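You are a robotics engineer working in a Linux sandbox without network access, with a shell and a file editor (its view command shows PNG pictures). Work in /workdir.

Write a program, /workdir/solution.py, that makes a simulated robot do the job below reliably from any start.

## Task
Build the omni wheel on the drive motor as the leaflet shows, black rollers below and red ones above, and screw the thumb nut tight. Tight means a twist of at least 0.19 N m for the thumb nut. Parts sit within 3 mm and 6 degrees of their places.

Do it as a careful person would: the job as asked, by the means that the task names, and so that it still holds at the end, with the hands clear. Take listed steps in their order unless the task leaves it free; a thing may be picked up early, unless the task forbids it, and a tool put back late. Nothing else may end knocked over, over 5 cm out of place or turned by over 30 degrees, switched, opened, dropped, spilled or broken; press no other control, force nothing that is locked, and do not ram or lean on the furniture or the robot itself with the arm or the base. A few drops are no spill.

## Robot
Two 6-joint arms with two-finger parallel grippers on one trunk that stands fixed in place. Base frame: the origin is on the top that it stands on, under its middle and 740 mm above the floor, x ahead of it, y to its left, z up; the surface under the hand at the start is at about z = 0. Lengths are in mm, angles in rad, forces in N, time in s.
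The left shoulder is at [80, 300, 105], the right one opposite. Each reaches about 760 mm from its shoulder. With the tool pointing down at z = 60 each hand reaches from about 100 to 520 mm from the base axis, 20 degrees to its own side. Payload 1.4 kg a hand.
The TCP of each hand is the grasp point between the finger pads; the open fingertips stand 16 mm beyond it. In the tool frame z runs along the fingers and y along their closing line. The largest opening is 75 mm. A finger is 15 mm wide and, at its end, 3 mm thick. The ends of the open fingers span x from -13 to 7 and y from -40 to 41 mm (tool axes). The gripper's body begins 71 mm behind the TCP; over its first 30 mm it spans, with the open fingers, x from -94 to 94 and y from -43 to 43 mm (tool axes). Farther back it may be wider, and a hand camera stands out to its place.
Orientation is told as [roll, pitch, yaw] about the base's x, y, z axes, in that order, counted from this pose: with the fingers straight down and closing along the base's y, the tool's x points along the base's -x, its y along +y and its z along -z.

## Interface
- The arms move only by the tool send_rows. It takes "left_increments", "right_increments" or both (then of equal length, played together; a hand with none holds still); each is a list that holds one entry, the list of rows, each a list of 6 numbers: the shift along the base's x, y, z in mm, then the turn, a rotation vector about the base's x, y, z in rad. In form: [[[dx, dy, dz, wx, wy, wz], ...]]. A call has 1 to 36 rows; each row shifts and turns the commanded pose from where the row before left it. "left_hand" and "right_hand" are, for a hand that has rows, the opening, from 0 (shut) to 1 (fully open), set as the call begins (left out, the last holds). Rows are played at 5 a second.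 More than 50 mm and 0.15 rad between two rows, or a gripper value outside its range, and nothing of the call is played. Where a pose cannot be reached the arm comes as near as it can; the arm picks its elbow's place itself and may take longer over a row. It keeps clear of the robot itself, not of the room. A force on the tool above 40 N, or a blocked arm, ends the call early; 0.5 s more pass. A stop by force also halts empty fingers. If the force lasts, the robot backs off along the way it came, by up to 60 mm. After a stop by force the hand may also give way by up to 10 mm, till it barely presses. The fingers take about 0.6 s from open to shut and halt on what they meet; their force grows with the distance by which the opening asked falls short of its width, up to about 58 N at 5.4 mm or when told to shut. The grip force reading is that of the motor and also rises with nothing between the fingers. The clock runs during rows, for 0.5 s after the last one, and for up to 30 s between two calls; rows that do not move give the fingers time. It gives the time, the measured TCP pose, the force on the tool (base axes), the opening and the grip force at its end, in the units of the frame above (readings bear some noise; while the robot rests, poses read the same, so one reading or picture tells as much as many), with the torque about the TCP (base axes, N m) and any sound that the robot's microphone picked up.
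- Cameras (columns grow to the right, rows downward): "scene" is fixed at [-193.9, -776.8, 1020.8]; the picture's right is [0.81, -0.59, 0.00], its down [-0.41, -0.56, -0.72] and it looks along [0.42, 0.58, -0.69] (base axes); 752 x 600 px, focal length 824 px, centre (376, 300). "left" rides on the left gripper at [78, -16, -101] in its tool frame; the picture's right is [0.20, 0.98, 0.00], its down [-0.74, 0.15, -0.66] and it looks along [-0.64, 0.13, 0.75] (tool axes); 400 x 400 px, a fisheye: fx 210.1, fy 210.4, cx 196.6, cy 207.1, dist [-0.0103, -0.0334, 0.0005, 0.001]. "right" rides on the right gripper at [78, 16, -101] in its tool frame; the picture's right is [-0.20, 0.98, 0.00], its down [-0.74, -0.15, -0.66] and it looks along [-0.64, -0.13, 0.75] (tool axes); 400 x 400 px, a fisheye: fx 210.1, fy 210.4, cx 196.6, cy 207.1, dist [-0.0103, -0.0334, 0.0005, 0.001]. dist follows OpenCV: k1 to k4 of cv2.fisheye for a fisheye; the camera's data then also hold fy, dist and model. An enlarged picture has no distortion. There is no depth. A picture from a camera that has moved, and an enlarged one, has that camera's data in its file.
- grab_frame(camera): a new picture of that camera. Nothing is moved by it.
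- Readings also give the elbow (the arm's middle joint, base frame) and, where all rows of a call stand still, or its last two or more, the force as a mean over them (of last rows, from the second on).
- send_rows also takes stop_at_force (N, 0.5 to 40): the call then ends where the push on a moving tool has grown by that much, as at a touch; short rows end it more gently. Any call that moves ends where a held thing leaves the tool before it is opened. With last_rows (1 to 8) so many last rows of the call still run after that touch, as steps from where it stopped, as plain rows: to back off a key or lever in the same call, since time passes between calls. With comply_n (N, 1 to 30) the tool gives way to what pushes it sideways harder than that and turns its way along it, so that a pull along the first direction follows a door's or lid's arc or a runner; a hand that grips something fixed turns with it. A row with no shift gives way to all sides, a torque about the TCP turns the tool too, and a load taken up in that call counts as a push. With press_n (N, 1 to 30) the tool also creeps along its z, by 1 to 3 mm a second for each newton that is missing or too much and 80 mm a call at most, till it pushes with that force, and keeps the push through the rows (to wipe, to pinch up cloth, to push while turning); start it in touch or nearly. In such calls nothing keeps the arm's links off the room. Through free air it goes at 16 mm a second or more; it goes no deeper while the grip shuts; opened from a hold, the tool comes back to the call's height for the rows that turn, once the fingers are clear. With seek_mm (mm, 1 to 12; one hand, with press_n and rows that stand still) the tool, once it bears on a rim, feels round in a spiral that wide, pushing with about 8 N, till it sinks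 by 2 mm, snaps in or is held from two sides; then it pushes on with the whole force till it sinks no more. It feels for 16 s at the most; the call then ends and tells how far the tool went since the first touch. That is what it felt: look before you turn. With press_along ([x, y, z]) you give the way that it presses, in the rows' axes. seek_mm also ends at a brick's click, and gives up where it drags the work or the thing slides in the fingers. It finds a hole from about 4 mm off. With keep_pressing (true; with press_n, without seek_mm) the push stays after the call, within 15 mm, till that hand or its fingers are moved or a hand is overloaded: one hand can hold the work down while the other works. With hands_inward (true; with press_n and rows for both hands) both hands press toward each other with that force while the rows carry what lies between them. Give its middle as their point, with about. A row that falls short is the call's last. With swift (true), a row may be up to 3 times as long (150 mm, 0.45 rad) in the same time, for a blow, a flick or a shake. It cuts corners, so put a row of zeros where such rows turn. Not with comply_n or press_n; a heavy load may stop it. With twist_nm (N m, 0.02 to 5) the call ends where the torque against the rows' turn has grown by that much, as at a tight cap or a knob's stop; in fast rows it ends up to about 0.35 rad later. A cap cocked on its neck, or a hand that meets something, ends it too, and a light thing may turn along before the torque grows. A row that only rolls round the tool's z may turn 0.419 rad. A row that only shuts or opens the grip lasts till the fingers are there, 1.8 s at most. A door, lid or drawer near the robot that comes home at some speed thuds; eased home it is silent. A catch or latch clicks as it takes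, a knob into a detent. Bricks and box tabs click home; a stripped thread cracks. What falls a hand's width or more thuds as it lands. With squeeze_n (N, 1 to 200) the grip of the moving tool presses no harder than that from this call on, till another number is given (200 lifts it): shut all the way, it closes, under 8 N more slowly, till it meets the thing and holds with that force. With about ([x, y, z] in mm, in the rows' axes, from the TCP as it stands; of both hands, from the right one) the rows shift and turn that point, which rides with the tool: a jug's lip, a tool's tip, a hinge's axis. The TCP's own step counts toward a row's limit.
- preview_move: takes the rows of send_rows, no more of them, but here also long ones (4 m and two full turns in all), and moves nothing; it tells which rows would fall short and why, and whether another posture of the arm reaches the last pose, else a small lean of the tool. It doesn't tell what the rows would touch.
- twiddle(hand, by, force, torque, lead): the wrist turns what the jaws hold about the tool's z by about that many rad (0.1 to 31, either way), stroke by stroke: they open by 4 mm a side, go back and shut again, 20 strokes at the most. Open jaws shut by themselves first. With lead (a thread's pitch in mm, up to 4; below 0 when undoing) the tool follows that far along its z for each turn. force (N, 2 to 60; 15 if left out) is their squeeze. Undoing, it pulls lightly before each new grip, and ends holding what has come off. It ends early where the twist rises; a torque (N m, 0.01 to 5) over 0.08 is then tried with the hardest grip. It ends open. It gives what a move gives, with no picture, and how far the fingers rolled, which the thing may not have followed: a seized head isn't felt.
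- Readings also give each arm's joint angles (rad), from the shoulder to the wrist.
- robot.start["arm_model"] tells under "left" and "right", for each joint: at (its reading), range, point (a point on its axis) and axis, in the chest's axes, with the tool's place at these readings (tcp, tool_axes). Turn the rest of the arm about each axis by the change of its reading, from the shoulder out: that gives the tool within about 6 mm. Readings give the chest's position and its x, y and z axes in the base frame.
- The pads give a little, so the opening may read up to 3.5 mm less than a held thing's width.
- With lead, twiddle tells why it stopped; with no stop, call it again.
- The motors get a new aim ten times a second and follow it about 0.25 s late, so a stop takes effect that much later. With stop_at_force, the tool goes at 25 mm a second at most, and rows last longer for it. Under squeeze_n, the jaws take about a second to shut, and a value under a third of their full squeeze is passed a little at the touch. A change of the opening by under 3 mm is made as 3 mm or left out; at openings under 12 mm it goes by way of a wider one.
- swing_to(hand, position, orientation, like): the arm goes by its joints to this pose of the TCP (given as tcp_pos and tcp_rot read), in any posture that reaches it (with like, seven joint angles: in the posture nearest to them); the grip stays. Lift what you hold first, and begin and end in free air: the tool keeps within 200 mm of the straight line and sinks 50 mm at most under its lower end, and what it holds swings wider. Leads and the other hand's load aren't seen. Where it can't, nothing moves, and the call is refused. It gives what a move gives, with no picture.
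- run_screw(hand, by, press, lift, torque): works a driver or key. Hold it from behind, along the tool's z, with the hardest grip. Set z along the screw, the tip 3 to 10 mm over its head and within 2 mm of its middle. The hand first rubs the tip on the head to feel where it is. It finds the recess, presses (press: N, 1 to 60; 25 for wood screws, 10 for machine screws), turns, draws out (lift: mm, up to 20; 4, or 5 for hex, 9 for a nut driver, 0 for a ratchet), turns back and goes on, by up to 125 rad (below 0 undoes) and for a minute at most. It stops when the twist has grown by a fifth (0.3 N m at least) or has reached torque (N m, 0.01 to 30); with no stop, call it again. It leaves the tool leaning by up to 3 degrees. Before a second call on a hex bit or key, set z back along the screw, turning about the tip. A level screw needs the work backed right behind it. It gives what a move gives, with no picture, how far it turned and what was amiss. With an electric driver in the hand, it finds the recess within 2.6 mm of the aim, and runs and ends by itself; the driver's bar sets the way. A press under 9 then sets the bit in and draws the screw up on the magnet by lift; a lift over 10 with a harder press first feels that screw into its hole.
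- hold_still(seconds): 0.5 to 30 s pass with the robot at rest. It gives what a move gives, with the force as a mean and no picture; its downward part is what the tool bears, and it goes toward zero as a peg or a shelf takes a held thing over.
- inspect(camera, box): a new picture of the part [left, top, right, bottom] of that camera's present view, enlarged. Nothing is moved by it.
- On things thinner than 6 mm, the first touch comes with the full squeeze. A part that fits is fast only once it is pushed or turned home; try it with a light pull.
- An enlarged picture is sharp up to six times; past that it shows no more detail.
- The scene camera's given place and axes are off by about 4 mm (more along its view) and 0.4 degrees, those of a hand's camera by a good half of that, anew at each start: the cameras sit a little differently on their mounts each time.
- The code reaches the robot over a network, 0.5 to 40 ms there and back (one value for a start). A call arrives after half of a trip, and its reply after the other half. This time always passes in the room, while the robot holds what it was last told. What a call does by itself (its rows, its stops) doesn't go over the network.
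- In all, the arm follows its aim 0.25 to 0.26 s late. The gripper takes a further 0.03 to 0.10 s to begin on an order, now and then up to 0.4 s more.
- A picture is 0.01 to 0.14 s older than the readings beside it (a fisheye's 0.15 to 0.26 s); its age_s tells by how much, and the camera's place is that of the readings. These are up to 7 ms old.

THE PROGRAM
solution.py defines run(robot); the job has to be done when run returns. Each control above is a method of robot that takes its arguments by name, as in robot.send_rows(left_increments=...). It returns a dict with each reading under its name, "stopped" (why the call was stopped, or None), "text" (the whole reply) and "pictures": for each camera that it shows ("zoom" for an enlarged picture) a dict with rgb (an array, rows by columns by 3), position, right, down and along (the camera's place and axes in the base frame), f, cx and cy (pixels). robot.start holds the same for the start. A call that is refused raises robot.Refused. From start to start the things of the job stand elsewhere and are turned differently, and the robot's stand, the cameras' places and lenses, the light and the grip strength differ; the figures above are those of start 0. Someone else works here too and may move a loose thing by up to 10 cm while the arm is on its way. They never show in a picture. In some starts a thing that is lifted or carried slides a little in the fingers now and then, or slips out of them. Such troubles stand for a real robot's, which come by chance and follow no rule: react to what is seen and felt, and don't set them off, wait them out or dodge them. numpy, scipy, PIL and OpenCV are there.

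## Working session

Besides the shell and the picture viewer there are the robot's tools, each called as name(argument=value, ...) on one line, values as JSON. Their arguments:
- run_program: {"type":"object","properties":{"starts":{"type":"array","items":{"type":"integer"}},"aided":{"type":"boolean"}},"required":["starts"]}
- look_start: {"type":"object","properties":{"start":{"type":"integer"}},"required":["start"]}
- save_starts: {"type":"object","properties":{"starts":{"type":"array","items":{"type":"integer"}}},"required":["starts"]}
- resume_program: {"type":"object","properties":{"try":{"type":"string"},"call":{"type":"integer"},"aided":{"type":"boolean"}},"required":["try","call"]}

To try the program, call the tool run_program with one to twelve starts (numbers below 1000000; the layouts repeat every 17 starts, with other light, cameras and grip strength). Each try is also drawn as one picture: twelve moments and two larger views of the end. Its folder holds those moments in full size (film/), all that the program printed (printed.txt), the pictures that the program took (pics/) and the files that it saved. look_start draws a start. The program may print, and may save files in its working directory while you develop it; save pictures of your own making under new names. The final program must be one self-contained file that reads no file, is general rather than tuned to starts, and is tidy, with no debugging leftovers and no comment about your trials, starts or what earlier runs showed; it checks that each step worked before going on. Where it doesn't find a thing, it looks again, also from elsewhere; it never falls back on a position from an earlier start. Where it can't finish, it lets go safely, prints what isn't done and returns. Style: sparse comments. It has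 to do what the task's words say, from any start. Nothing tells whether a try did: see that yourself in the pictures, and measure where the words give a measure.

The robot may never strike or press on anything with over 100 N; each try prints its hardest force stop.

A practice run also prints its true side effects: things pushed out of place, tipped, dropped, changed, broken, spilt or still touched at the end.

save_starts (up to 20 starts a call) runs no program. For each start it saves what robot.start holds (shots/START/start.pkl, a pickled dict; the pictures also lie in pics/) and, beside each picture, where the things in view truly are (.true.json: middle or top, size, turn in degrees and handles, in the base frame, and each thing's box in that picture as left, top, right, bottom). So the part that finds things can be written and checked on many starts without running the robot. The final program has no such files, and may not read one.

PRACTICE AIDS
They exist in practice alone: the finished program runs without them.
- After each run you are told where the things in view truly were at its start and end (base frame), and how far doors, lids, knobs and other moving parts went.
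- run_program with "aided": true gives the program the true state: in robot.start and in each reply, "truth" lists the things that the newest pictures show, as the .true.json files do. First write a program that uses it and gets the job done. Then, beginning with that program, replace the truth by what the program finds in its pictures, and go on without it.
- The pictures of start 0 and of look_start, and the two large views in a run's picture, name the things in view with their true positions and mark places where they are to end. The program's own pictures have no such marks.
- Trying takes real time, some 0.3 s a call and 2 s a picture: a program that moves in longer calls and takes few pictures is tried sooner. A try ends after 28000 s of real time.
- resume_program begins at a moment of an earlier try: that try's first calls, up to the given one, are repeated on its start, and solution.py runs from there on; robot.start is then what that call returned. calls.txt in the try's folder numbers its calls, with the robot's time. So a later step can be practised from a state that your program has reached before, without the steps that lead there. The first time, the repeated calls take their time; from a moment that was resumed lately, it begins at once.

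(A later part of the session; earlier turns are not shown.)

View /tmp/m0.png

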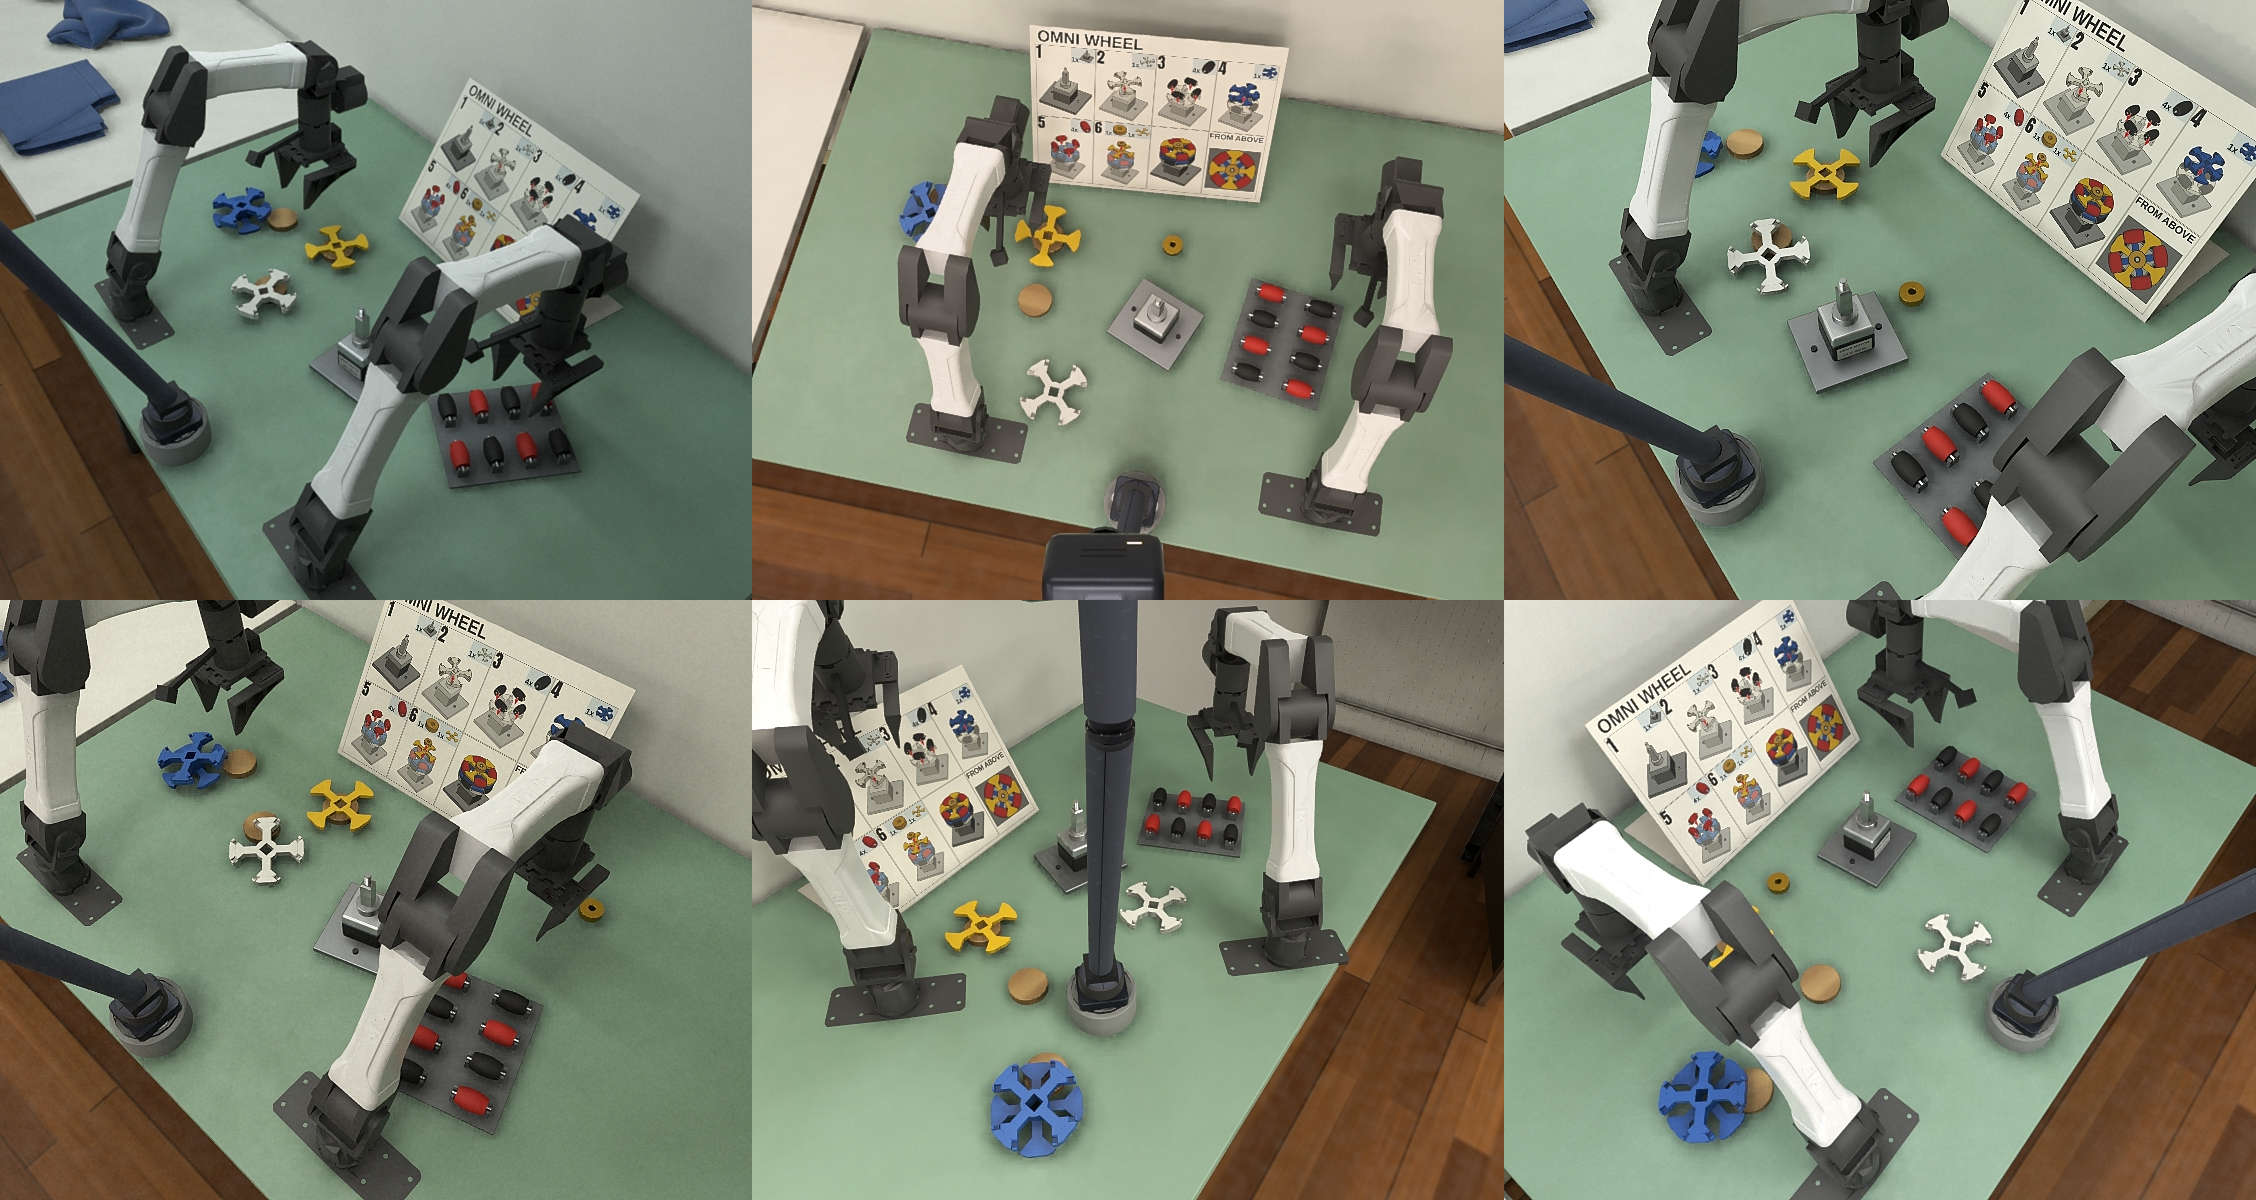

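View /tmp/m1.png

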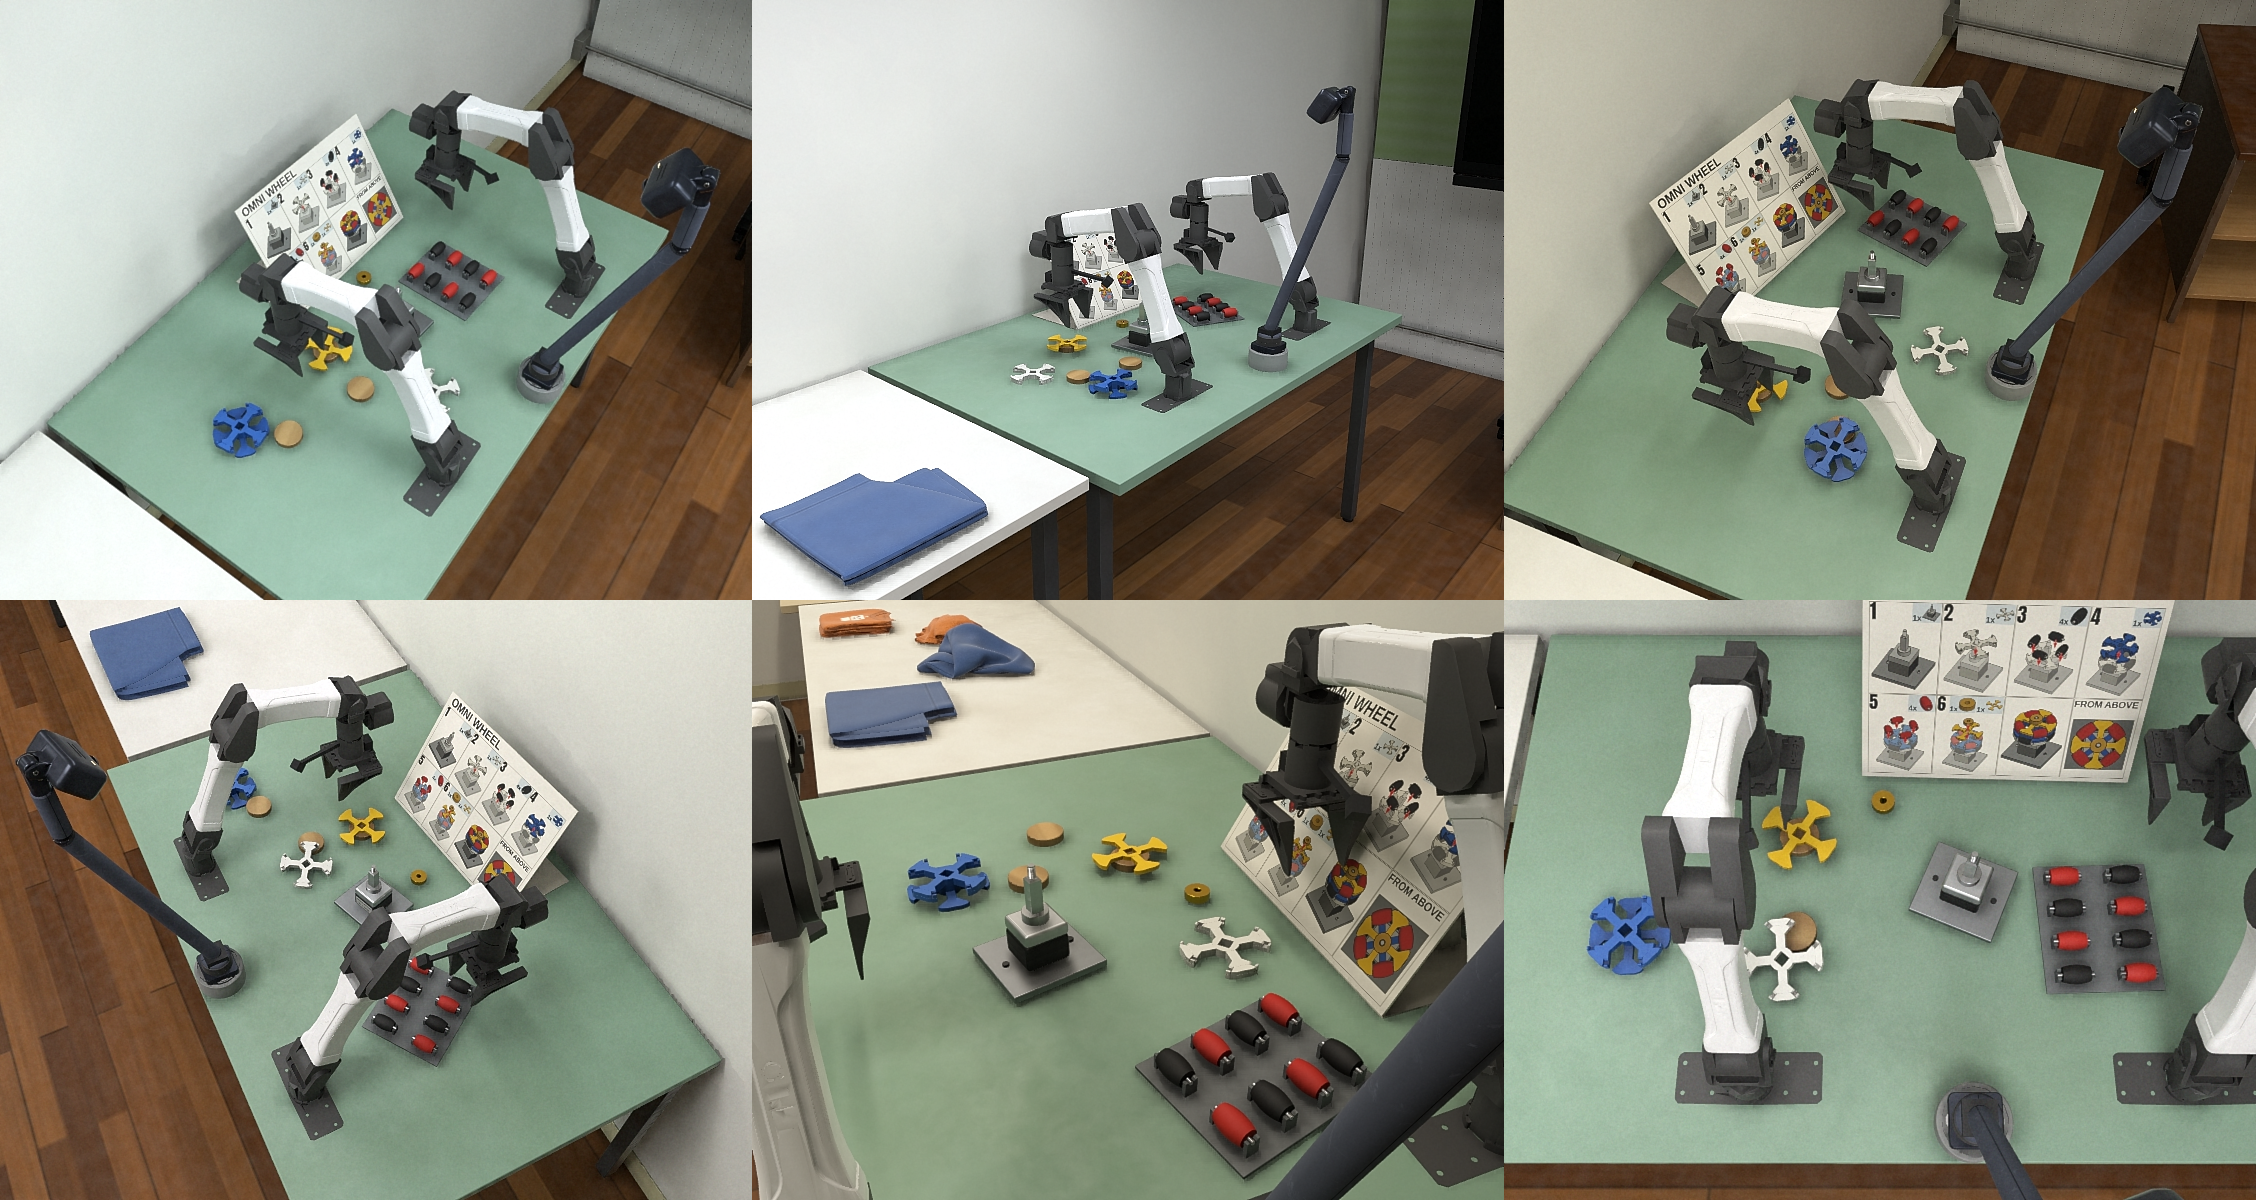

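View /tmp/m2.png

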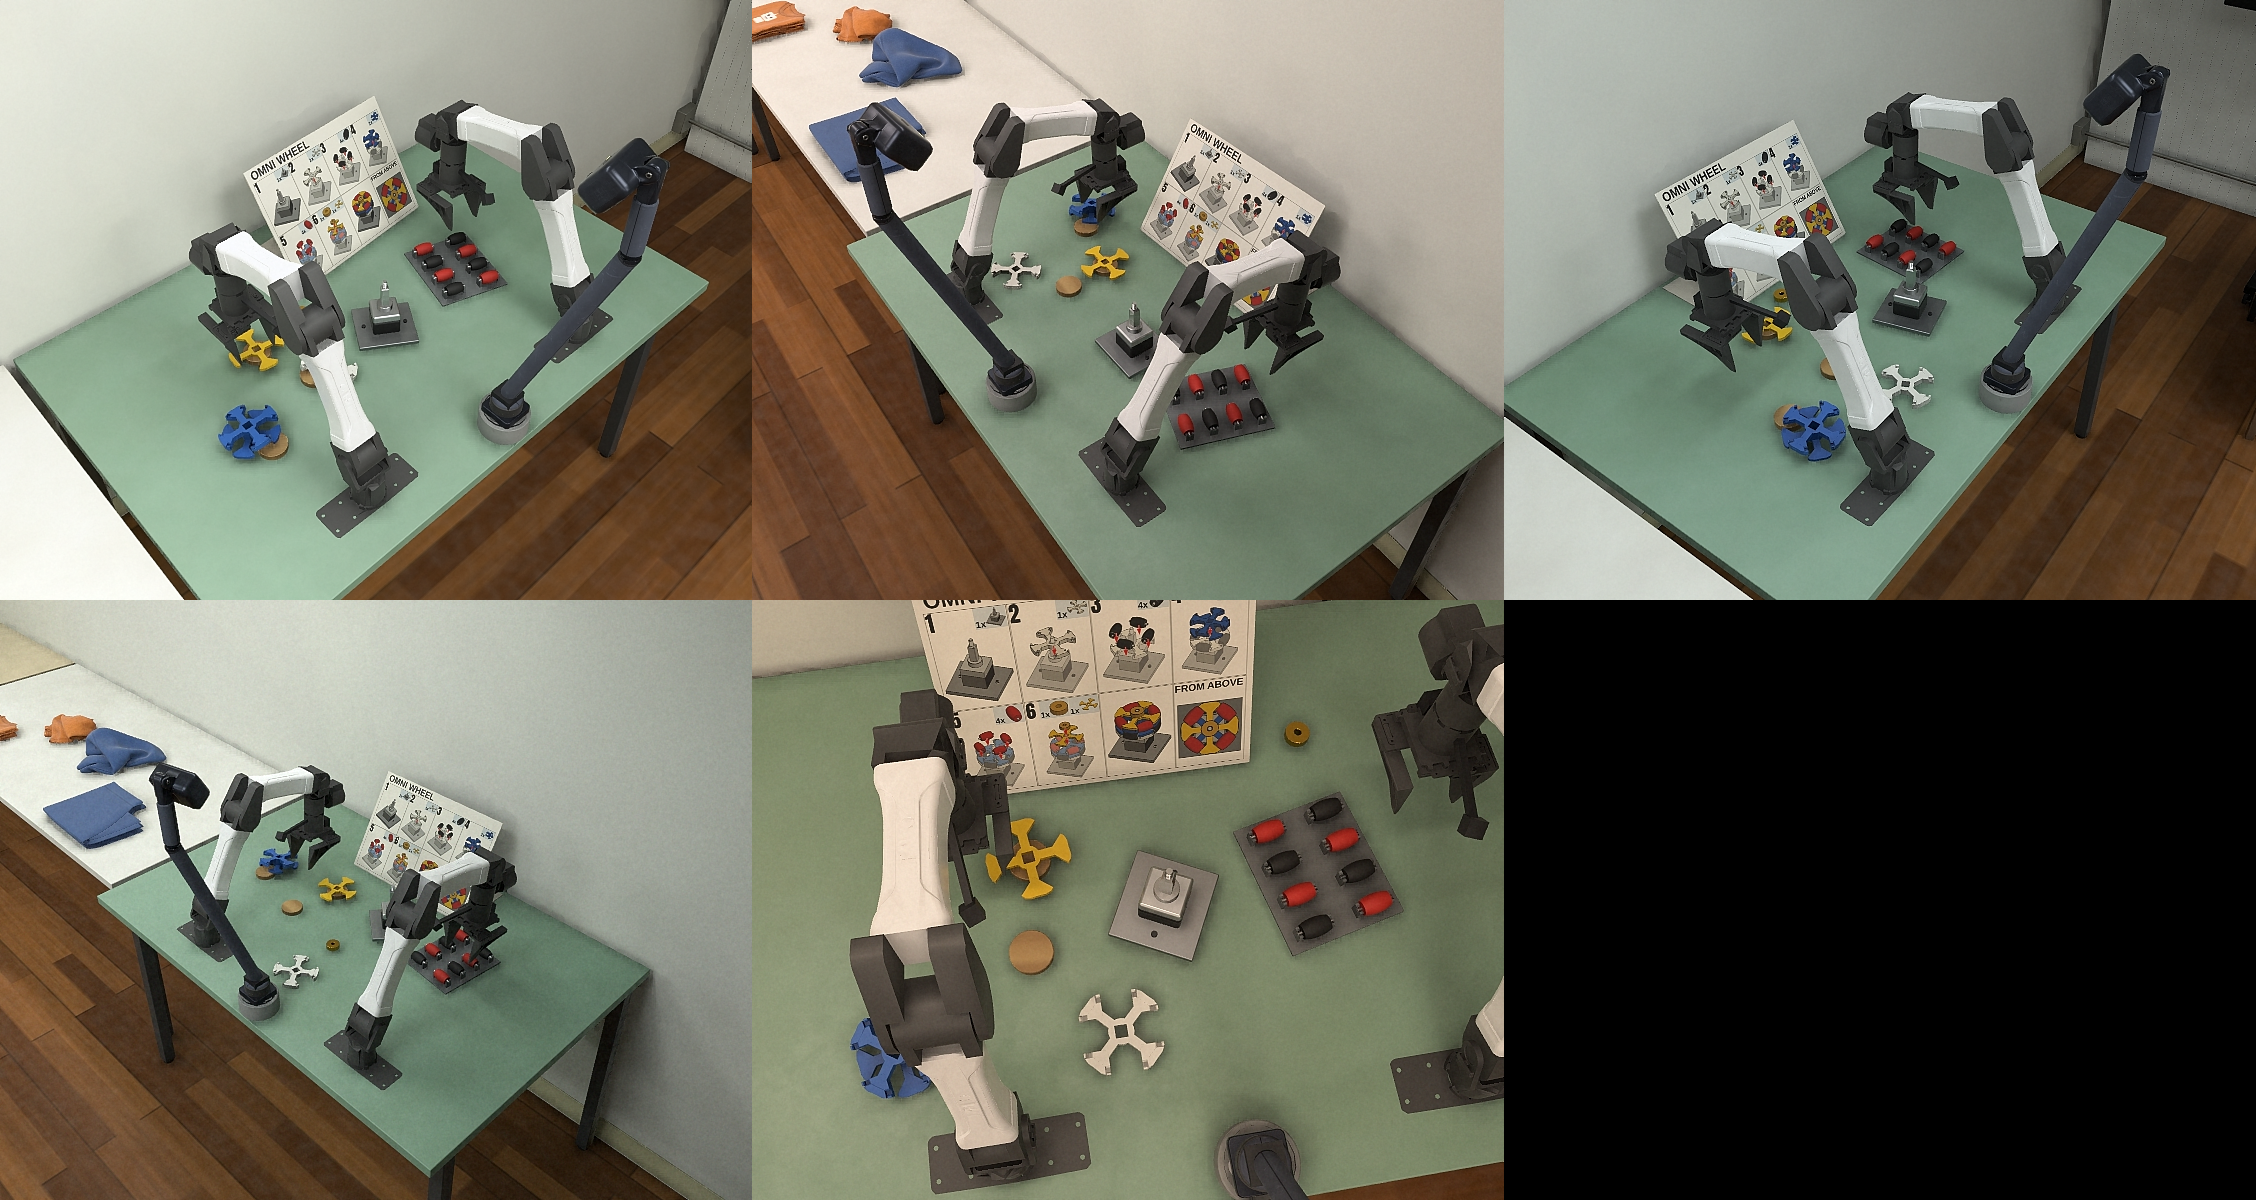

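```bash
cd /workdir; python3 -c "
import json
for i in range(17):
    T={}
    L=[]
    for c in ['scene','left','right']:
        for t in json.load(open(f'shots/{i}/pics/000_{c}.true.json'))['things']:
            key=(t['name'],tuple(t['centre']))
            T[key]=t
    print('start',i, json.load(open(f'shots/{i}/pics/000_scene.json'))['position'])
    for k,t in T.items():
        if 'roller' in k[0] and 'rack' not in k[0]: continue
        print('   ',t['name'],t['centre'],t['size'],t['yaw'],t['tilt'],t['foot_top_z'],[x for x in t if x not in ('name','centre','size','yaw','tilt','foot_top_z','box')])
"
```

```text
start 0 [-193.9, -776.8, 1020.8]
    drive motor [306.0, -49.0, 72.0] [130.0, 120.0, 143.0] -79.0 0 [0.0, 143.0] []
    white star plate [257.0, 181.0, 20.0] [105.0, 105.0, 12.0] -108.0 0 [14.0, 26.0] []
    blue star plate [344.0, 416.0, 14.0] [117.0, 117.0, 28.0] -60.0 0 [0.0, 28.0] []
    yellow star plate [432.0, 213.0, 18.0] [117.0, 117.0, 7.0] -110.0 0 [14.0, 21.0] []
    thumb nut [477.0, 35.0, 8.0] [36.0, 36.0, 16.0] -148.0 0 [0.0, 16.0] []
    roller rack [402.0, -278.0, 13.0] [170.0, 196.0, 26.0] -117.0 0 [0.0, 26.0] []
    round block [397.0, 352.0, 7.0] [60.0, 60.0, 14.0] -115.0 0 [0.0, 14.0] []
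    round block [432.0, 213.0, 7.0] [60.0, 60.0, 14.0] -110.0 0 [0.0, 14.0] []
start 1 [-106.8, -10.5, 1396.4]
    drive motor [309.0, 23.0, 72.0] [130.0, 120.0, 143.0] 68.0 0 [0.0, 143.0] []
    white star plate [156.0, 171.0, 6.0] [105.0, 105.0, 12.0] 179.0 0 [0.0, 12.0] []
    blue star plate [428.0, 455.0, 26.0] [117.0, 117.0, 28.0] 125.0 12 [-5.0, 57.0] []
    yellow star plate [431.0, 244.0, 18.0] [117.0, 117.0, 7.0] -90.0 0 [14.0, 21.0] []
    thumb nut [459.0, 20.0, 8.0] [36.0, 36.0, 16.0] 80.0 0 [0.0, 16.0] []
    round block [431.0, 244.0, 7.0] [60.0, 60.0, 14.0] -90.0 0 [0.0, 14.0] []
    round block [310.0, 240.0, 7.0] [60.0, 60.0, 14.0] -90.0 0 [0.0, 14.0] []
    roller rack [320.0, -201.0, 13.0] [170.0, 196.0, 26.0] -98.0 0 [0.0, 26.0] []
start 2 [-49.3, -391.2, 872.2]
    drive motor [232.0, 80.0, 72.0] [130.0, 120.0, 143.0] -13.0 0 [0.0, 143.0] []
    white star plate [219.0, 259.0, 18.0] [105.0, 105.0, 12.0] 18.0 12 [-3.0, 39.0] []
    blue star plate [225.0, 534.0, 14.0] [117.0, 117.0, 28.0] -135.0 0 [0.0, 28.0] []
    yellow star plate [375.0, 350.0, 18.0] [117.0, 117.0, 7.0] -82.0 0 [14.0, 21.0] []
    thumb nut [349.0, 90.0, 8.0] [36.0, 36.0, 16.0] 15.0 0 [0.0, 16.0] []
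    round block [375.0, 350.0, 7.0] [60.0, 60.0, 14.0] -82.0 0 [0.0, 14.0] []
    round block [241.0, 291.0, 7.0] [60.0, 60.0, 14.0] -87.0 0 [0.0, 14.0] []
    roller rack [265.0, -158.0, 13.0] [170.0, 196.0, 26.0] -86.0 0 [0.0, 26.0] []
start 3 [-87.9, -490.2, 893.7]
    drive motor [304.0, -117.0, 72.0] [130.0, 120.0, 143.0] 18.0 0 [0.0, 143.0] []
    white star plate [299.0, 98.0, 15.0] [105.0, 105.0, 12.0] 91.0 9 [-2.0, 33.0] []
    blue star plate [344.0, 333.0, 21.0] [117.0, 117.0, 28.0] 33.0 8 [-1.0, 44.0] []
    yellow star plate [445.0, 77.0, 18.0] [117.0, 117.0, 7.0] -97.0 0 [14.0, 21.0] []
    thumb nut [550.0, -341.0, 8.0] [36.0, 36.0, 16.0] -131.0 0 [0.0, 16.0] []
    round block [402.0, 281.0, 7.0] [60.0, 60.0, 14.0] -104.0 0 [0.0, 14.0] []
    roller rack [258.0, -324.0, 13.0] [170.0, 196.0, 26.0] -74.0 0 [0.0, 26.0] []
    round block [330.0, 145.0, 7.0] [60.0, 60.0, 14.0] -94.0 0 [0.0, 14.0] []
start 4 [-497.1, 42.6, 738.7]
    drive motor [318.0, 1.0, 72.0] [130.0, 120.0, 143.0] 115.0 0 [0.0, 143.0] []
    white star plate [183.0, -111.0, 6.0] [105.0, 105.0, 12.0] 69.0 0 [0.0, 12.0] []
    blue star plate [-150.0, 103.0, 24.0] [117.0, 117.0, 28.0] 131.0 10 [-4.0, 52.0] []
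    yellow star plate [173.0, 175.0, 18.0] [117.0, 117.0, 7.0] -59.0 0 [14.0, 21.0] []
    thumb nut [471.0, -55.0, 8.0] [36.0, 36.0, 16.0] 11.0 0 [0.0, 16.0] []
    roller rack [400.0, -231.0, 13.0] [170.0, 196.0, 26.0] -20.0 0 [0.0, 26.0] []
    wheel leaflet [404.0, 284.0, 133.0] [420.0, 193.0, 265.0] -44.0 0 [0.0, 265.0] []
    round block [173.0, 175.0, 7.0] [60.0, 60.0, 14.0] -59.0 0 [0.0, 14.0] []
start 5 [-77.9, 430.0, 912.6]
    drive motor [370.0, -104.0, 72.0] [130.0, 120.0, 143.0] -84.0 0 [0.0, 143.0] []
    white star plate [140.0, -36.0, 6.0] [105.0, 105.0, 12.0] 113.0 0 [0.0, 12.0] []
    blue star plate [263.0, 366.0, 23.0] [117.0, 117.0, 28.0] -50.0 9 [-3.0, 49.0] []
    yellow star plate [412.0, 167.0, 18.0] [117.0, 117.0, 7.0] -63.0 0 [14.0, 21.0] []
    thumb nut [432.0, 48.0, 8.0] [36.0, 36.0, 16.0] 113.0 0 [0.0, 16.0] []
    roller rack [304.0, -304.0, 13.0] [170.0, 196.0, 26.0] -88.0 0 [0.0, 26.0] []
    round block [412.0, 167.0, 7.0] [60.0, 60.0, 14.0] -63.0 0 [0.0, 14.0] []
    round block [227.0, 319.0, 7.0] [60.0, 60.0, 14.0] -109.0 0 [0.0, 14.0] []
start 6 [-276.3, 1018.8, 1518.8]
    drive motor [348.0, 47.0, 72.0] [130.0, 120.0, 143.0] -4.0 0 [0.0, 143.0] []
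    white star plate [179.0, 155.0, 6.0] [105.0, 105.0, 12.0] -174.0 0 [0.0, 12.0] []
    blue star plate [454.0, 469.0, 14.0] [117.0, 117.0, 28.0] -84.0 0 [0.0, 28.0] []
    yellow star plate [433.0, 202.0, 18.0] [117.0, 117.0, 7.0] -72.0 0 [14.0, 21.0] []
    thumb nut [489.0, -21.0, 8.0] [36.0, 36.0, 16.0] -109.0 0 [0.0, 16.0] []
    round block [433.0, 202.0, 7.0] [60.0, 60.0, 14.0] -72.0 0 [0.0, 14.0] []
    round block [310.0, 240.0, 7.0] [60.0, 60.0, 14.0] -90.0 0 [0.0, 14.0] []
    round block [367.0, 417.0, 7.0] [60.0, 60.0, 14.0] -73.0 0 [0.0, 14.0] []
start 7 [-1014.0, 1728.4, 830.3]
    drive motor [322.0, 116.0, 72.0] [130.0, 120.0, 143.0] 7.0 0 [0.0, 143.0] []
    white star plate [399.0, 451.0, 6.0] [105.0, 105.0, 12.0] 131.0 0 [0.0, 12.0] []
    blue star plate [200.0, 374.0, 14.0] [117.0, 117.0, 28.0] -81.0 0 [0.0, 28.0] []
    yellow star plate [464.0, 264.0, 18.0] [117.0, 117.0, 7.0] -93.0 0 [14.0, 21.0] []
    thumb nut [467.0, 36.0, 8.0] [36.0, 36.0, 16.0] -155.0 0 [0.0, 16.0] []
    round block [464.0, 264.0, 7.0] [60.0, 60.0, 14.0] -93.0 0 [0.0, 14.0] []
    roller rack [357.0, -215.0, 13.0] [170.0, 196.0, 26.0] -117.0 0 [0.0, 26.0] []
    round block [300.0, 390.0, 7.0] [60.0, 60.0, 14.0] -90.0 0 [0.0, 14.0] []
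start 8 [-101.9, 988.4, 1369.9]
    drive motor [338.0, -104.0, 72.0] [130.0, 120.0, 143.0] 17.0 0 [0.0, 143.0] []
    white star plate [154.0, -15.0, 6.0] [105.0, 105.0, 12.0] -102.0 0 [0.0, 12.0] []
    blue star plate [257.0, 284.0, 24.0] [117.0, 117.0, 28.0] 173.0 10 [-4.0, 52.0] []
    yellow star plate [458.0, 207.0, 18.0] [117.0, 117.0, 7.0] -79.0 0 [14.0, 21.0] []
    thumb nut [377.0, 34.0, 8.0] [36.0, 36.0, 16.0] -171.0 0 [0.0, 16.0] []
    roller rack [329.0, -337.0, 13.0] [170.0, 196.0, 26.0] -105.0 0 [0.0, 26.0] []
    round block [458.0, 207.0, 7.0] [60.0, 60.0, 14.0] -79.0 0 [0.0, 14.0] []
    round block [269.0, 236.0, 7.0] [60.0, 60.0, 14.0] -58.0 0 [0.0, 14.0] []
start 9 [-96.0, -902.9, 1489.7]
    drive motor [364.0, 22.0, 72.0] [130.0, 120.0, 143.0] -72.0 0 [0.0, 143.0] []
    white star plate [273.0, 182.0, 14.0] [105.0, 105.0, 12.0] 102.0 8 [-2.0, 31.0] []
    blue star plate [206.0, 479.0, 14.0] [117.0, 117.0, 28.0] 134.0 0 [0.0, 28.0] []
    yellow star plate [433.0, 226.0, 18.0] [117.0, 117.0, 7.0] -67.0 0 [14.0, 21.0] []
    thumb nut [485.0, 40.0, 8.0] [36.0, 36.0, 16.0] 7.0 0 [0.0, 16.0] []
    round block [433.0, 226.0, 7.0] [60.0, 60.0, 14.0] -67.0 0 [0.0, 14.0] []
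    roller rack [339.0, -250.0, 13.0] [170.0, 196.0, 26.0] -57.0 0 [0.0, 26.0] []
    round block [310.0, 240.0, 7.0] [60.0, 60.0, 14.0] -90.0 0 [0.0, 14.0] []
start 10 [-268.4, 215.9, 598.0]
    drive motor [481.0, 47.0, 72.0] [130.0, 120.0, 143.0] 103.0 0 [0.0, 143.0] []
    white star plate [413.0, -182.0, 6.0] [105.0, 105.0, 12.0] -49.0 0 [0.0, 12.0] []
    blue star plate [694.0, 124.0, 14.0] [117.0, 117.0, 28.0] 43.0 0 [0.0, 28.0] []
    yellow star plate [666.0, -149.0, 18.0] [117.0, 117.0, 7.0] -172.0 0 [14.0, 21.0] []
    thumb nut [536.0, -201.0, 8.0] [36.0, 36.0, 16.0] -72.0 0 [0.0, 16.0] []
    wheel leaflet [439.0, -389.0, 133.0] [420.0, 193.0, 265.0] 179.0 0 [0.0, 265.0] []
    roller rack [205.0, -112.0, 13.0] [170.0, 196.0, 26.0] -166.0 0 [0.0, 26.0] []
    round block [666.0, -149.0, 7.0] [60.0, 60.0, 14.0] -172.0 0 [0.0, 14.0] []
start 11 [-78.2, 125.0, 1046.9]
    drive motor [332.0, -3.0, 72.0] [130.0, 120.0, 143.0] 67.0 0 [0.0, 143.0] []
    white star plate [224.0, 261.0, 17.0] [105.0, 105.0, 12.0] 50.0 11 [-1.0, 34.0] []
    blue star plate [263.0, 486.0, 14.0] [117.0, 117.0, 28.0] -42.0 0 [0.0, 28.0] []
    yellow star plate [421.0, 244.0, 18.0] [117.0, 117.0, 7.0] -122.0 0 [14.0, 21.0] []
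    thumb nut [479.0, 117.0, 8.0] [36.0, 36.0, 16.0] 110.0 0 [0.0, 16.0] []
    round block [421.0, 244.0, 7.0] [60.0, 60.0, 14.0] -122.0 0 [0.0, 14.0] []
    round block [267.0, 244.0, 7.0] [60.0, 60.0, 14.0] -106.0 0 [0.0, 14.0] []
    round block [274.0, 392.0, 7.0] [60.0, 60.0, 14.0] -79.0 0 [0.0, 14.0] []
start 12 [-565.7, 840.6, 1317.6]
    drive motor [346.0, -3.0, 72.0] [130.0, 120.0, 143.0] 58.0 0 [0.0, 143.0] []
    white star plate [330.0, 167.0, 19.0] [105.0, 105.0, 12.0] -92.0 13 [-2.0, 40.0] []
    blue star plate [306.0, 385.0, 24.0] [117.0, 117.0, 28.0] -6.0 10 [-4.0, 52.0] []
    yellow star plate [470.0, 249.0, 18.0] [117.0, 117.0, 7.0] -97.0 0 [14.0, 21.0] []
    thumb nut [497.0, 109.0, 8.0] [36.0, 36.0, 16.0] 38.0 0 [0.0, 16.0] []
    roller rack [375.0, -253.0, 13.0] [170.0, 196.0, 26.0] -107.0 0 [0.0, 26.0] []
    round block [470.0, 249.0, 7.0] [60.0, 60.0, 14.0] -97.0 0 [0.0, 14.0] []
    round block [341.0, 198.0, 7.0] [60.0, 60.0, 14.0] -82.0 0 [0.0, 14.0] []
start 13 [-420.7, -1000.8, 1337.6]
    drive motor [273.0, -50.0, 72.0] [130.0, 120.0, 143.0] 90.0 0 [0.0, 143.0] []
    white star plate [189.0, 310.0, 6.0] [105.0, 105.0, 12.0] -174.0 0 [0.0, 12.0] []
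    blue star plate [455.0, 383.0, 23.0] [117.0, 117.0, 28.0] -82.0 9 [-4.0, 50.0] []
    yellow star plate [368.0, 198.0, 18.0] [117.0, 117.0, 7.0] -91.0 0 [14.0, 21.0] []
    thumb nut [411.0, -108.0, 8.0] [36.0, 36.0, 16.0] -144.0 0 [0.0, 16.0] []
    round block [410.0, 343.0, 7.0] [60.0, 60.0, 14.0] -79.0 0 [0.0, 14.0] []
    round block [368.0, 198.0, 7.0] [60.0, 60.0, 14.0] -91.0 0 [0.0, 14.0] []
    roller rack [313.0, -269.0, 13.0] [170.0, 196.0, 26.0] -111.0 0 [0.0, 26.0] []
start 14 [-475.5, 1051.6, 1149.1]
    drive motor [289.0, -93.0, 72.0] [130.0, 120.0, 143.0] 15.0 0 [0.0, 143.0] []
    white star plate [166.0, 99.0, 6.0] [105.0, 105.0, 12.0] -153.0 0 [0.0, 12.0] []
    blue star plate [227.0, 303.0, 22.0] [117.0, 117.0, 28.0] 7.0 8 [-3.0, 47.0] []
    yellow star plate [503.0, 133.0, 18.0] [117.0, 117.0, 7.0] -88.0 0 [14.0, 21.0] []
    thumb nut [550.0, 32.0, 8.0] [36.0, 36.0, 16.0] -90.0 0 [0.0, 16.0] []
    roller rack [420.0, -282.0, 13.0] [170.0, 196.0, 26.0] -94.0 0 [0.0, 26.0] []
    round block [292.0, 297.0, 7.0] [60.0, 60.0, 14.0] -70.0 0 [0.0, 14.0] []
    round block [310.0, 140.0, 7.0] [60.0, 60.0, 14.0] -90.0 0 [0.0, 14.0] []
start 15 [-838.9, -1229.8, 1440.1]
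    drive motor [456.0, -13.0, 72.0] [130.0, 120.0, 143.0] 49.0 0 [0.0, 143.0] []
    white star plate [143.0, 29.0, 6.0] [105.0, 105.0, 12.0] -11.0 0 [0.0, 12.0] []
    blue star plate [420.0, 429.0, 23.0] [117.0, 117.0, 28.0] 174.0 9 [-3.0, 49.0] []
    yellow star plate [452.0, 205.0, 18.0] [117.0, 117.0, 7.0] -81.0 0 [14.0, 21.0] []
    thumb nut [278.0, 35.0, 8.0] [36.0, 36.0, 16.0] -143.0 0 [0.0, 16.0] []
    round block [310.0, 240.0, 7.0] [60.0, 60.0, 14.0] -90.0 0 [0.0, 14.0] []
    round block [452.0, 205.0, 7.0] [60.0, 60.0, 14.0] -81.0 0 [0.0, 14.0] []
    roller rack [462.0, -224.0, 13.0] [170.0, 196.0, 26.0] -97.0 0 [0.0, 26.0] []
start 16 [37.5, 153.7, 1014.4]
    drive motor [348.0, 52.0, 72.0] [130.0, 120.0, 143.0] 153.0 0 [0.0, 143.0] []
    white star plate [186.0, 137.0, 6.0] [105.0, 105.0, 12.0] -90.0 0 [0.0, 12.0] []
    blue star plate [205.0, 422.0, 23.0] [117.0, 117.0, 28.0] -33.0 9 [-1.0, 47.0] []
    yellow star plate [442.0, 227.0, 18.0] [117.0, 117.0, 7.0] -83.0 0 [14.0, 21.0] []
    thumb nut [577.0, -188.0, 8.0] [36.0, 36.0, 16.0] -140.0 0 [0.0, 16.0] []
    round block [442.0, 227.0, 7.0] [60.0, 60.0, 14.0] -83.0 0 [0.0, 14.0] []
    round block [310.0, 240.0, 7.0] [60.0, 60.0, 14.0] -90.0 0 [0.0, 14.0] []
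    roller rack [364.0, -169.0, 13.0] [170.0, 196.0, 26.0] -77.0 0 [0.0, 26.0] []
```

```bash
cd /workdir; cat > solution.py <<'EOF'
import numpy as np, time
from PIL import Image
def run(robot):
    def z(name, cam, box):
        t=time.process_time()
        r=robot.inspect(camera=cam, box=box)
        p=r['pictures']['zoom']
        print(name, r['text'], {k:(v if k!='rgb' else v.shape) for k,v in p.items()}, list(r.keys()))
        Image.fromarray(p['rgb']).save(name+'.png')
    z('leaf1','scene',[275,25,410,120])
    z('leaf2','scene',[400,30,540,130])
    z('leaf3','scene',[275,105,410,200])
    z('leaf4','scene',[390,110,530,205])
    z('white','scene',[255,345,355,435])
    z('motor','scene',[350,270,455,375])
    z('rack','scene',[460,270,600,415])
    z('l1','left',[100,100,200,200])
    z('l2','left',[0,0,400,400])
    z('l3','left',[100,100,300,300])
    z('l4','left',[100,100,300,200])
    print(dir(robot))
EOF
```

```text
(no output)
```

run_program(starts=[1], aided=true)

```text
start 1: the program ran to its end; ended at 2 s after 11 calls; force stops 0; side effects: none; picture: runs/002_start1/film.png
truly, at the start (base frame, mm): drive motor middle [309.0, 23.0, 72.0], turned 68.0 degrees; white star plate middle [156.0, 171.0, 6.0], turned 179.0 degrees; blue star plate middle [428.0, 455.0, 26.0], turned 125.0 degrees; yellow star plate middle [431.0, 244.0, 18.0], turned -90.0 degrees; black roller middle [251.0, -147.0, 22.0], turned -98.0 degrees; black roller middle [289.0, -243.0, 22.0], turned -98.0 degrees; black roller middle [350.0, -160.0, 22.0], turned -98.0 degrees; black roller middle [388.0, -256.0, 22.0], turned -98.0 degrees; red roller middle [239.0, -236.0, 22.0], turned -98.0 degrees; red roller middle [301.0, -153.0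, 22.0], turned -98.0 degrees; red roller middle [338.0, -249.0, 22.0], turned -98.0 degrees; red roller middle [400.0, -166.0, 22.0], turned -98.0 degrees; thumb nut middle [459.0, 20.0, 8.0], turned 80.0 degrees; round block middle [431.0, 244.0, 7.0], turned -90.0 degrees; round block middle [310.0, 240.0, 7.0], turned -90.0 degrees; roller rack middle [320.0, -201.0, 13.0], turned -98.0 degrees
truly, at the end (base frame, mm): drive motor middle [309.0, 23.0, 72.0], turned 68.0 degrees; white star plate middle [156.0, 171.0, 6.0], turned 179.0 degrees; blue star plate middle [428.0, 455.0, 26.0], turned 125.0 degrees; yellow star plate middle [431.0, 244.0, 18.0], turned -90.0 degrees; black roller middle [251.0, -147.0, 22.0], turned -98.0 degrees; black roller middle [289.0, -243.0, 22.0], turned -98.0 degrees; black roller middle [350.0, -160.0, 22.0], turned -98.0 degrees; black roller middle [388.0, -256.0, 22.0], turned -98.0 degrees; red roller middle [239.0, -236.0, 22.0], turned -98.0 degrees; red roller middle [301.0, -153.0, 22.0], turned -98.0 degrees; red roller middle [338.0, -249.0, 22.0], turned -98.0 degrees; red roller middle [400.0, -166.0, 22.0], turned -98.0 degrees; thumb nut middle [459.0, 20.0, 8.0], turned 80.0 degrees; round block middle [431.0, 244.0, 7.0], turned -90.0 degrees; round block middle [310.0, 240.0, 7.0], turned -90.0 degrees; roller rack middle [320.0, -201.0, 13.0], turned -98.0 degrees
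'stopped', 'text', '5.71 times; it has an f, cx and cy of its own', 'truth', 'pictures']
rack 4.14 times; it has an f, cx and cy of its own {'position': array([-106.8,  -10.5, 1396.4]), 'right': array([ 0.1898, -0.9818,  0.    ]), 'down': array([-0.9331, -0.1804, -0.3112]), 'along': array([ 0.3055,  0.0591, -0.9504]), 'f': 3410.7, 'cx': -261.2, 'cy': 124.1, 'age_s': 0.068, 'rgb': (600, 752, 3)} ['stopped', 'text', '4.14 times; it has an f, cx and cy of its own', 'truth', 'pictures']
l1 3.26 times; it has an f, cx and cy of its own {'position': array([318.3, 277.3, 217.9]), 'right': array([-0.2076,  0.9781, -0.0124]), 'down': array([0.7504, 0.1673, 0.6394]), 'along': array([ 0.6275,  0.1235, -0.7687]), 'f': 684.3, 'cx': 384.8, 'cy': 422.8, 'age_s': 0.209, 'rgb': (400, 400, 3)} ['stopped', 'text', '3.26 times; it has an f, cx and cy of its own', 'truth', 'pictures']
l2 0.44 times; it has an f, cx and cy of its own {'position': array([318.3, 277.3, 217.9]), 'right': array([-0.2076,  0.9781, -0.0124]), 'down': array([0.7504, 0.1673, 0.6394]), 'along': array([ 0.6275,  0.1235, -0.7687]), 'f': 93.3, 'cx': 199.8, 'cy': 199.8, 'age_s': 0.199, 'rgb': (400, 400, 3)} ['stopped', 'text', '0.44 times; it has an f, cx and cy of its own', 'truth', 'pictures']
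l3 1.63 times; it has an f, cx and cy of its own {'position': array([318.3, 277.3, 217.9]), 'right': array([-0.2076,  0.9781, -0.0124]), 'down': array([0.7504, 0.1673, 0.6394]), 'along': array([ 0.6275,  0.1235, -0.7687]), 'f': 343.1, 'cx': 191.5, 'cy': 217.0, 'age_s': 0.189, 'rgb': (400, 400, 3)} ['stopped', 'text', '1.63 times; it has an f, cx and cy of its own', 'truth', 'pictures']
l4 1.63 times; it has an f, cx and cy of its own {'position': array([318.3, 277.3, 217.9]), 'right': array([-0.2076,  0.9781, -0.0124]), 'down': array([0.7504, 0.1673, 0.6394]), 'along': array([ 0.6275,  0.1235, -0.7687]), 'f': 343.1, 'cx': 191.5, 'cy': 313.2, 'age_s': 0.202, 'rgb': (400, 400, 3)} ['stopped', 'text', '1.63 times; it has an f, cx and cy of its own', 'truth', 'pictures']
['Refused', '__class__', '__delattr__', '__dict__', '__dir__', '__doc__', '__eq__', '__firstlineno__', '__format__', '__ge__', '__getattr__', '__getattribute__', '__getstate__', '__gt__', '__hash__', '__init__', '__init_subclass__', '__le__', '__lt__', '__module__', '__ne__', '__new__', '__reduce__', '__reduce_ex__', '__repr__', '__setattr__', '__sizeof__', '__static_attributes__', '__str__', '__subclasshook__', '__weakref__', '_answer', '_n', 'start']
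```

```bash
cd /workdir; ls runs/002_start1 runs/002_start1/pics; cat runs/002_start1/calls.txt; python3 -c "
from PIL import Image
W=Image.new('RGB',(752*2,1200))
for k in range(4):
    W.paste(Image.open(f'runs/002_start1/leaf{k+1}.png'),((k%2)*752,(k//2)*600))
W.save('/tmp/m.png')
"
```

```text
runs/002_start1:
calls.txt
film
film.png
l1.png
l2.png
l3.png
l4.png
leaf1.png
leaf2.png
leaf3.png
leaf4.png
motor.png
pics
printed.txt
rack.png
solution.py
white.png

runs/002_start1/pics:
000_left.json
000_left.png
000_right.json
000_right.png
000_scene.json
000_scene.png
001_zoom.json
001_zoom.png
002_zoom.json
002_zoom.png
003_zoom.json
003_zoom.png
004_zoom.json
004_zoom.png
005_zoom.json
005_zoom.png
006_zoom.json
006_zoom.png
007_zoom.json
007_zoom.png
008_zoom.json
008_zoom.png
009_zoom.json
009_zoom.png
010_zoom.json
010_zoom.png
011_zoom.json
011_zoom.png
1 0.0 s inspect
2 0.3 s inspect
3 0.5 s inspect
4 0.7 s inspect
5 1.0 s inspect
6 1.2 s inspect
7 1.5 s inspect
8 1.7 s inspect
9 1.8 s inspect
10 1.9 s inspect
11 2.0 s inspect
```

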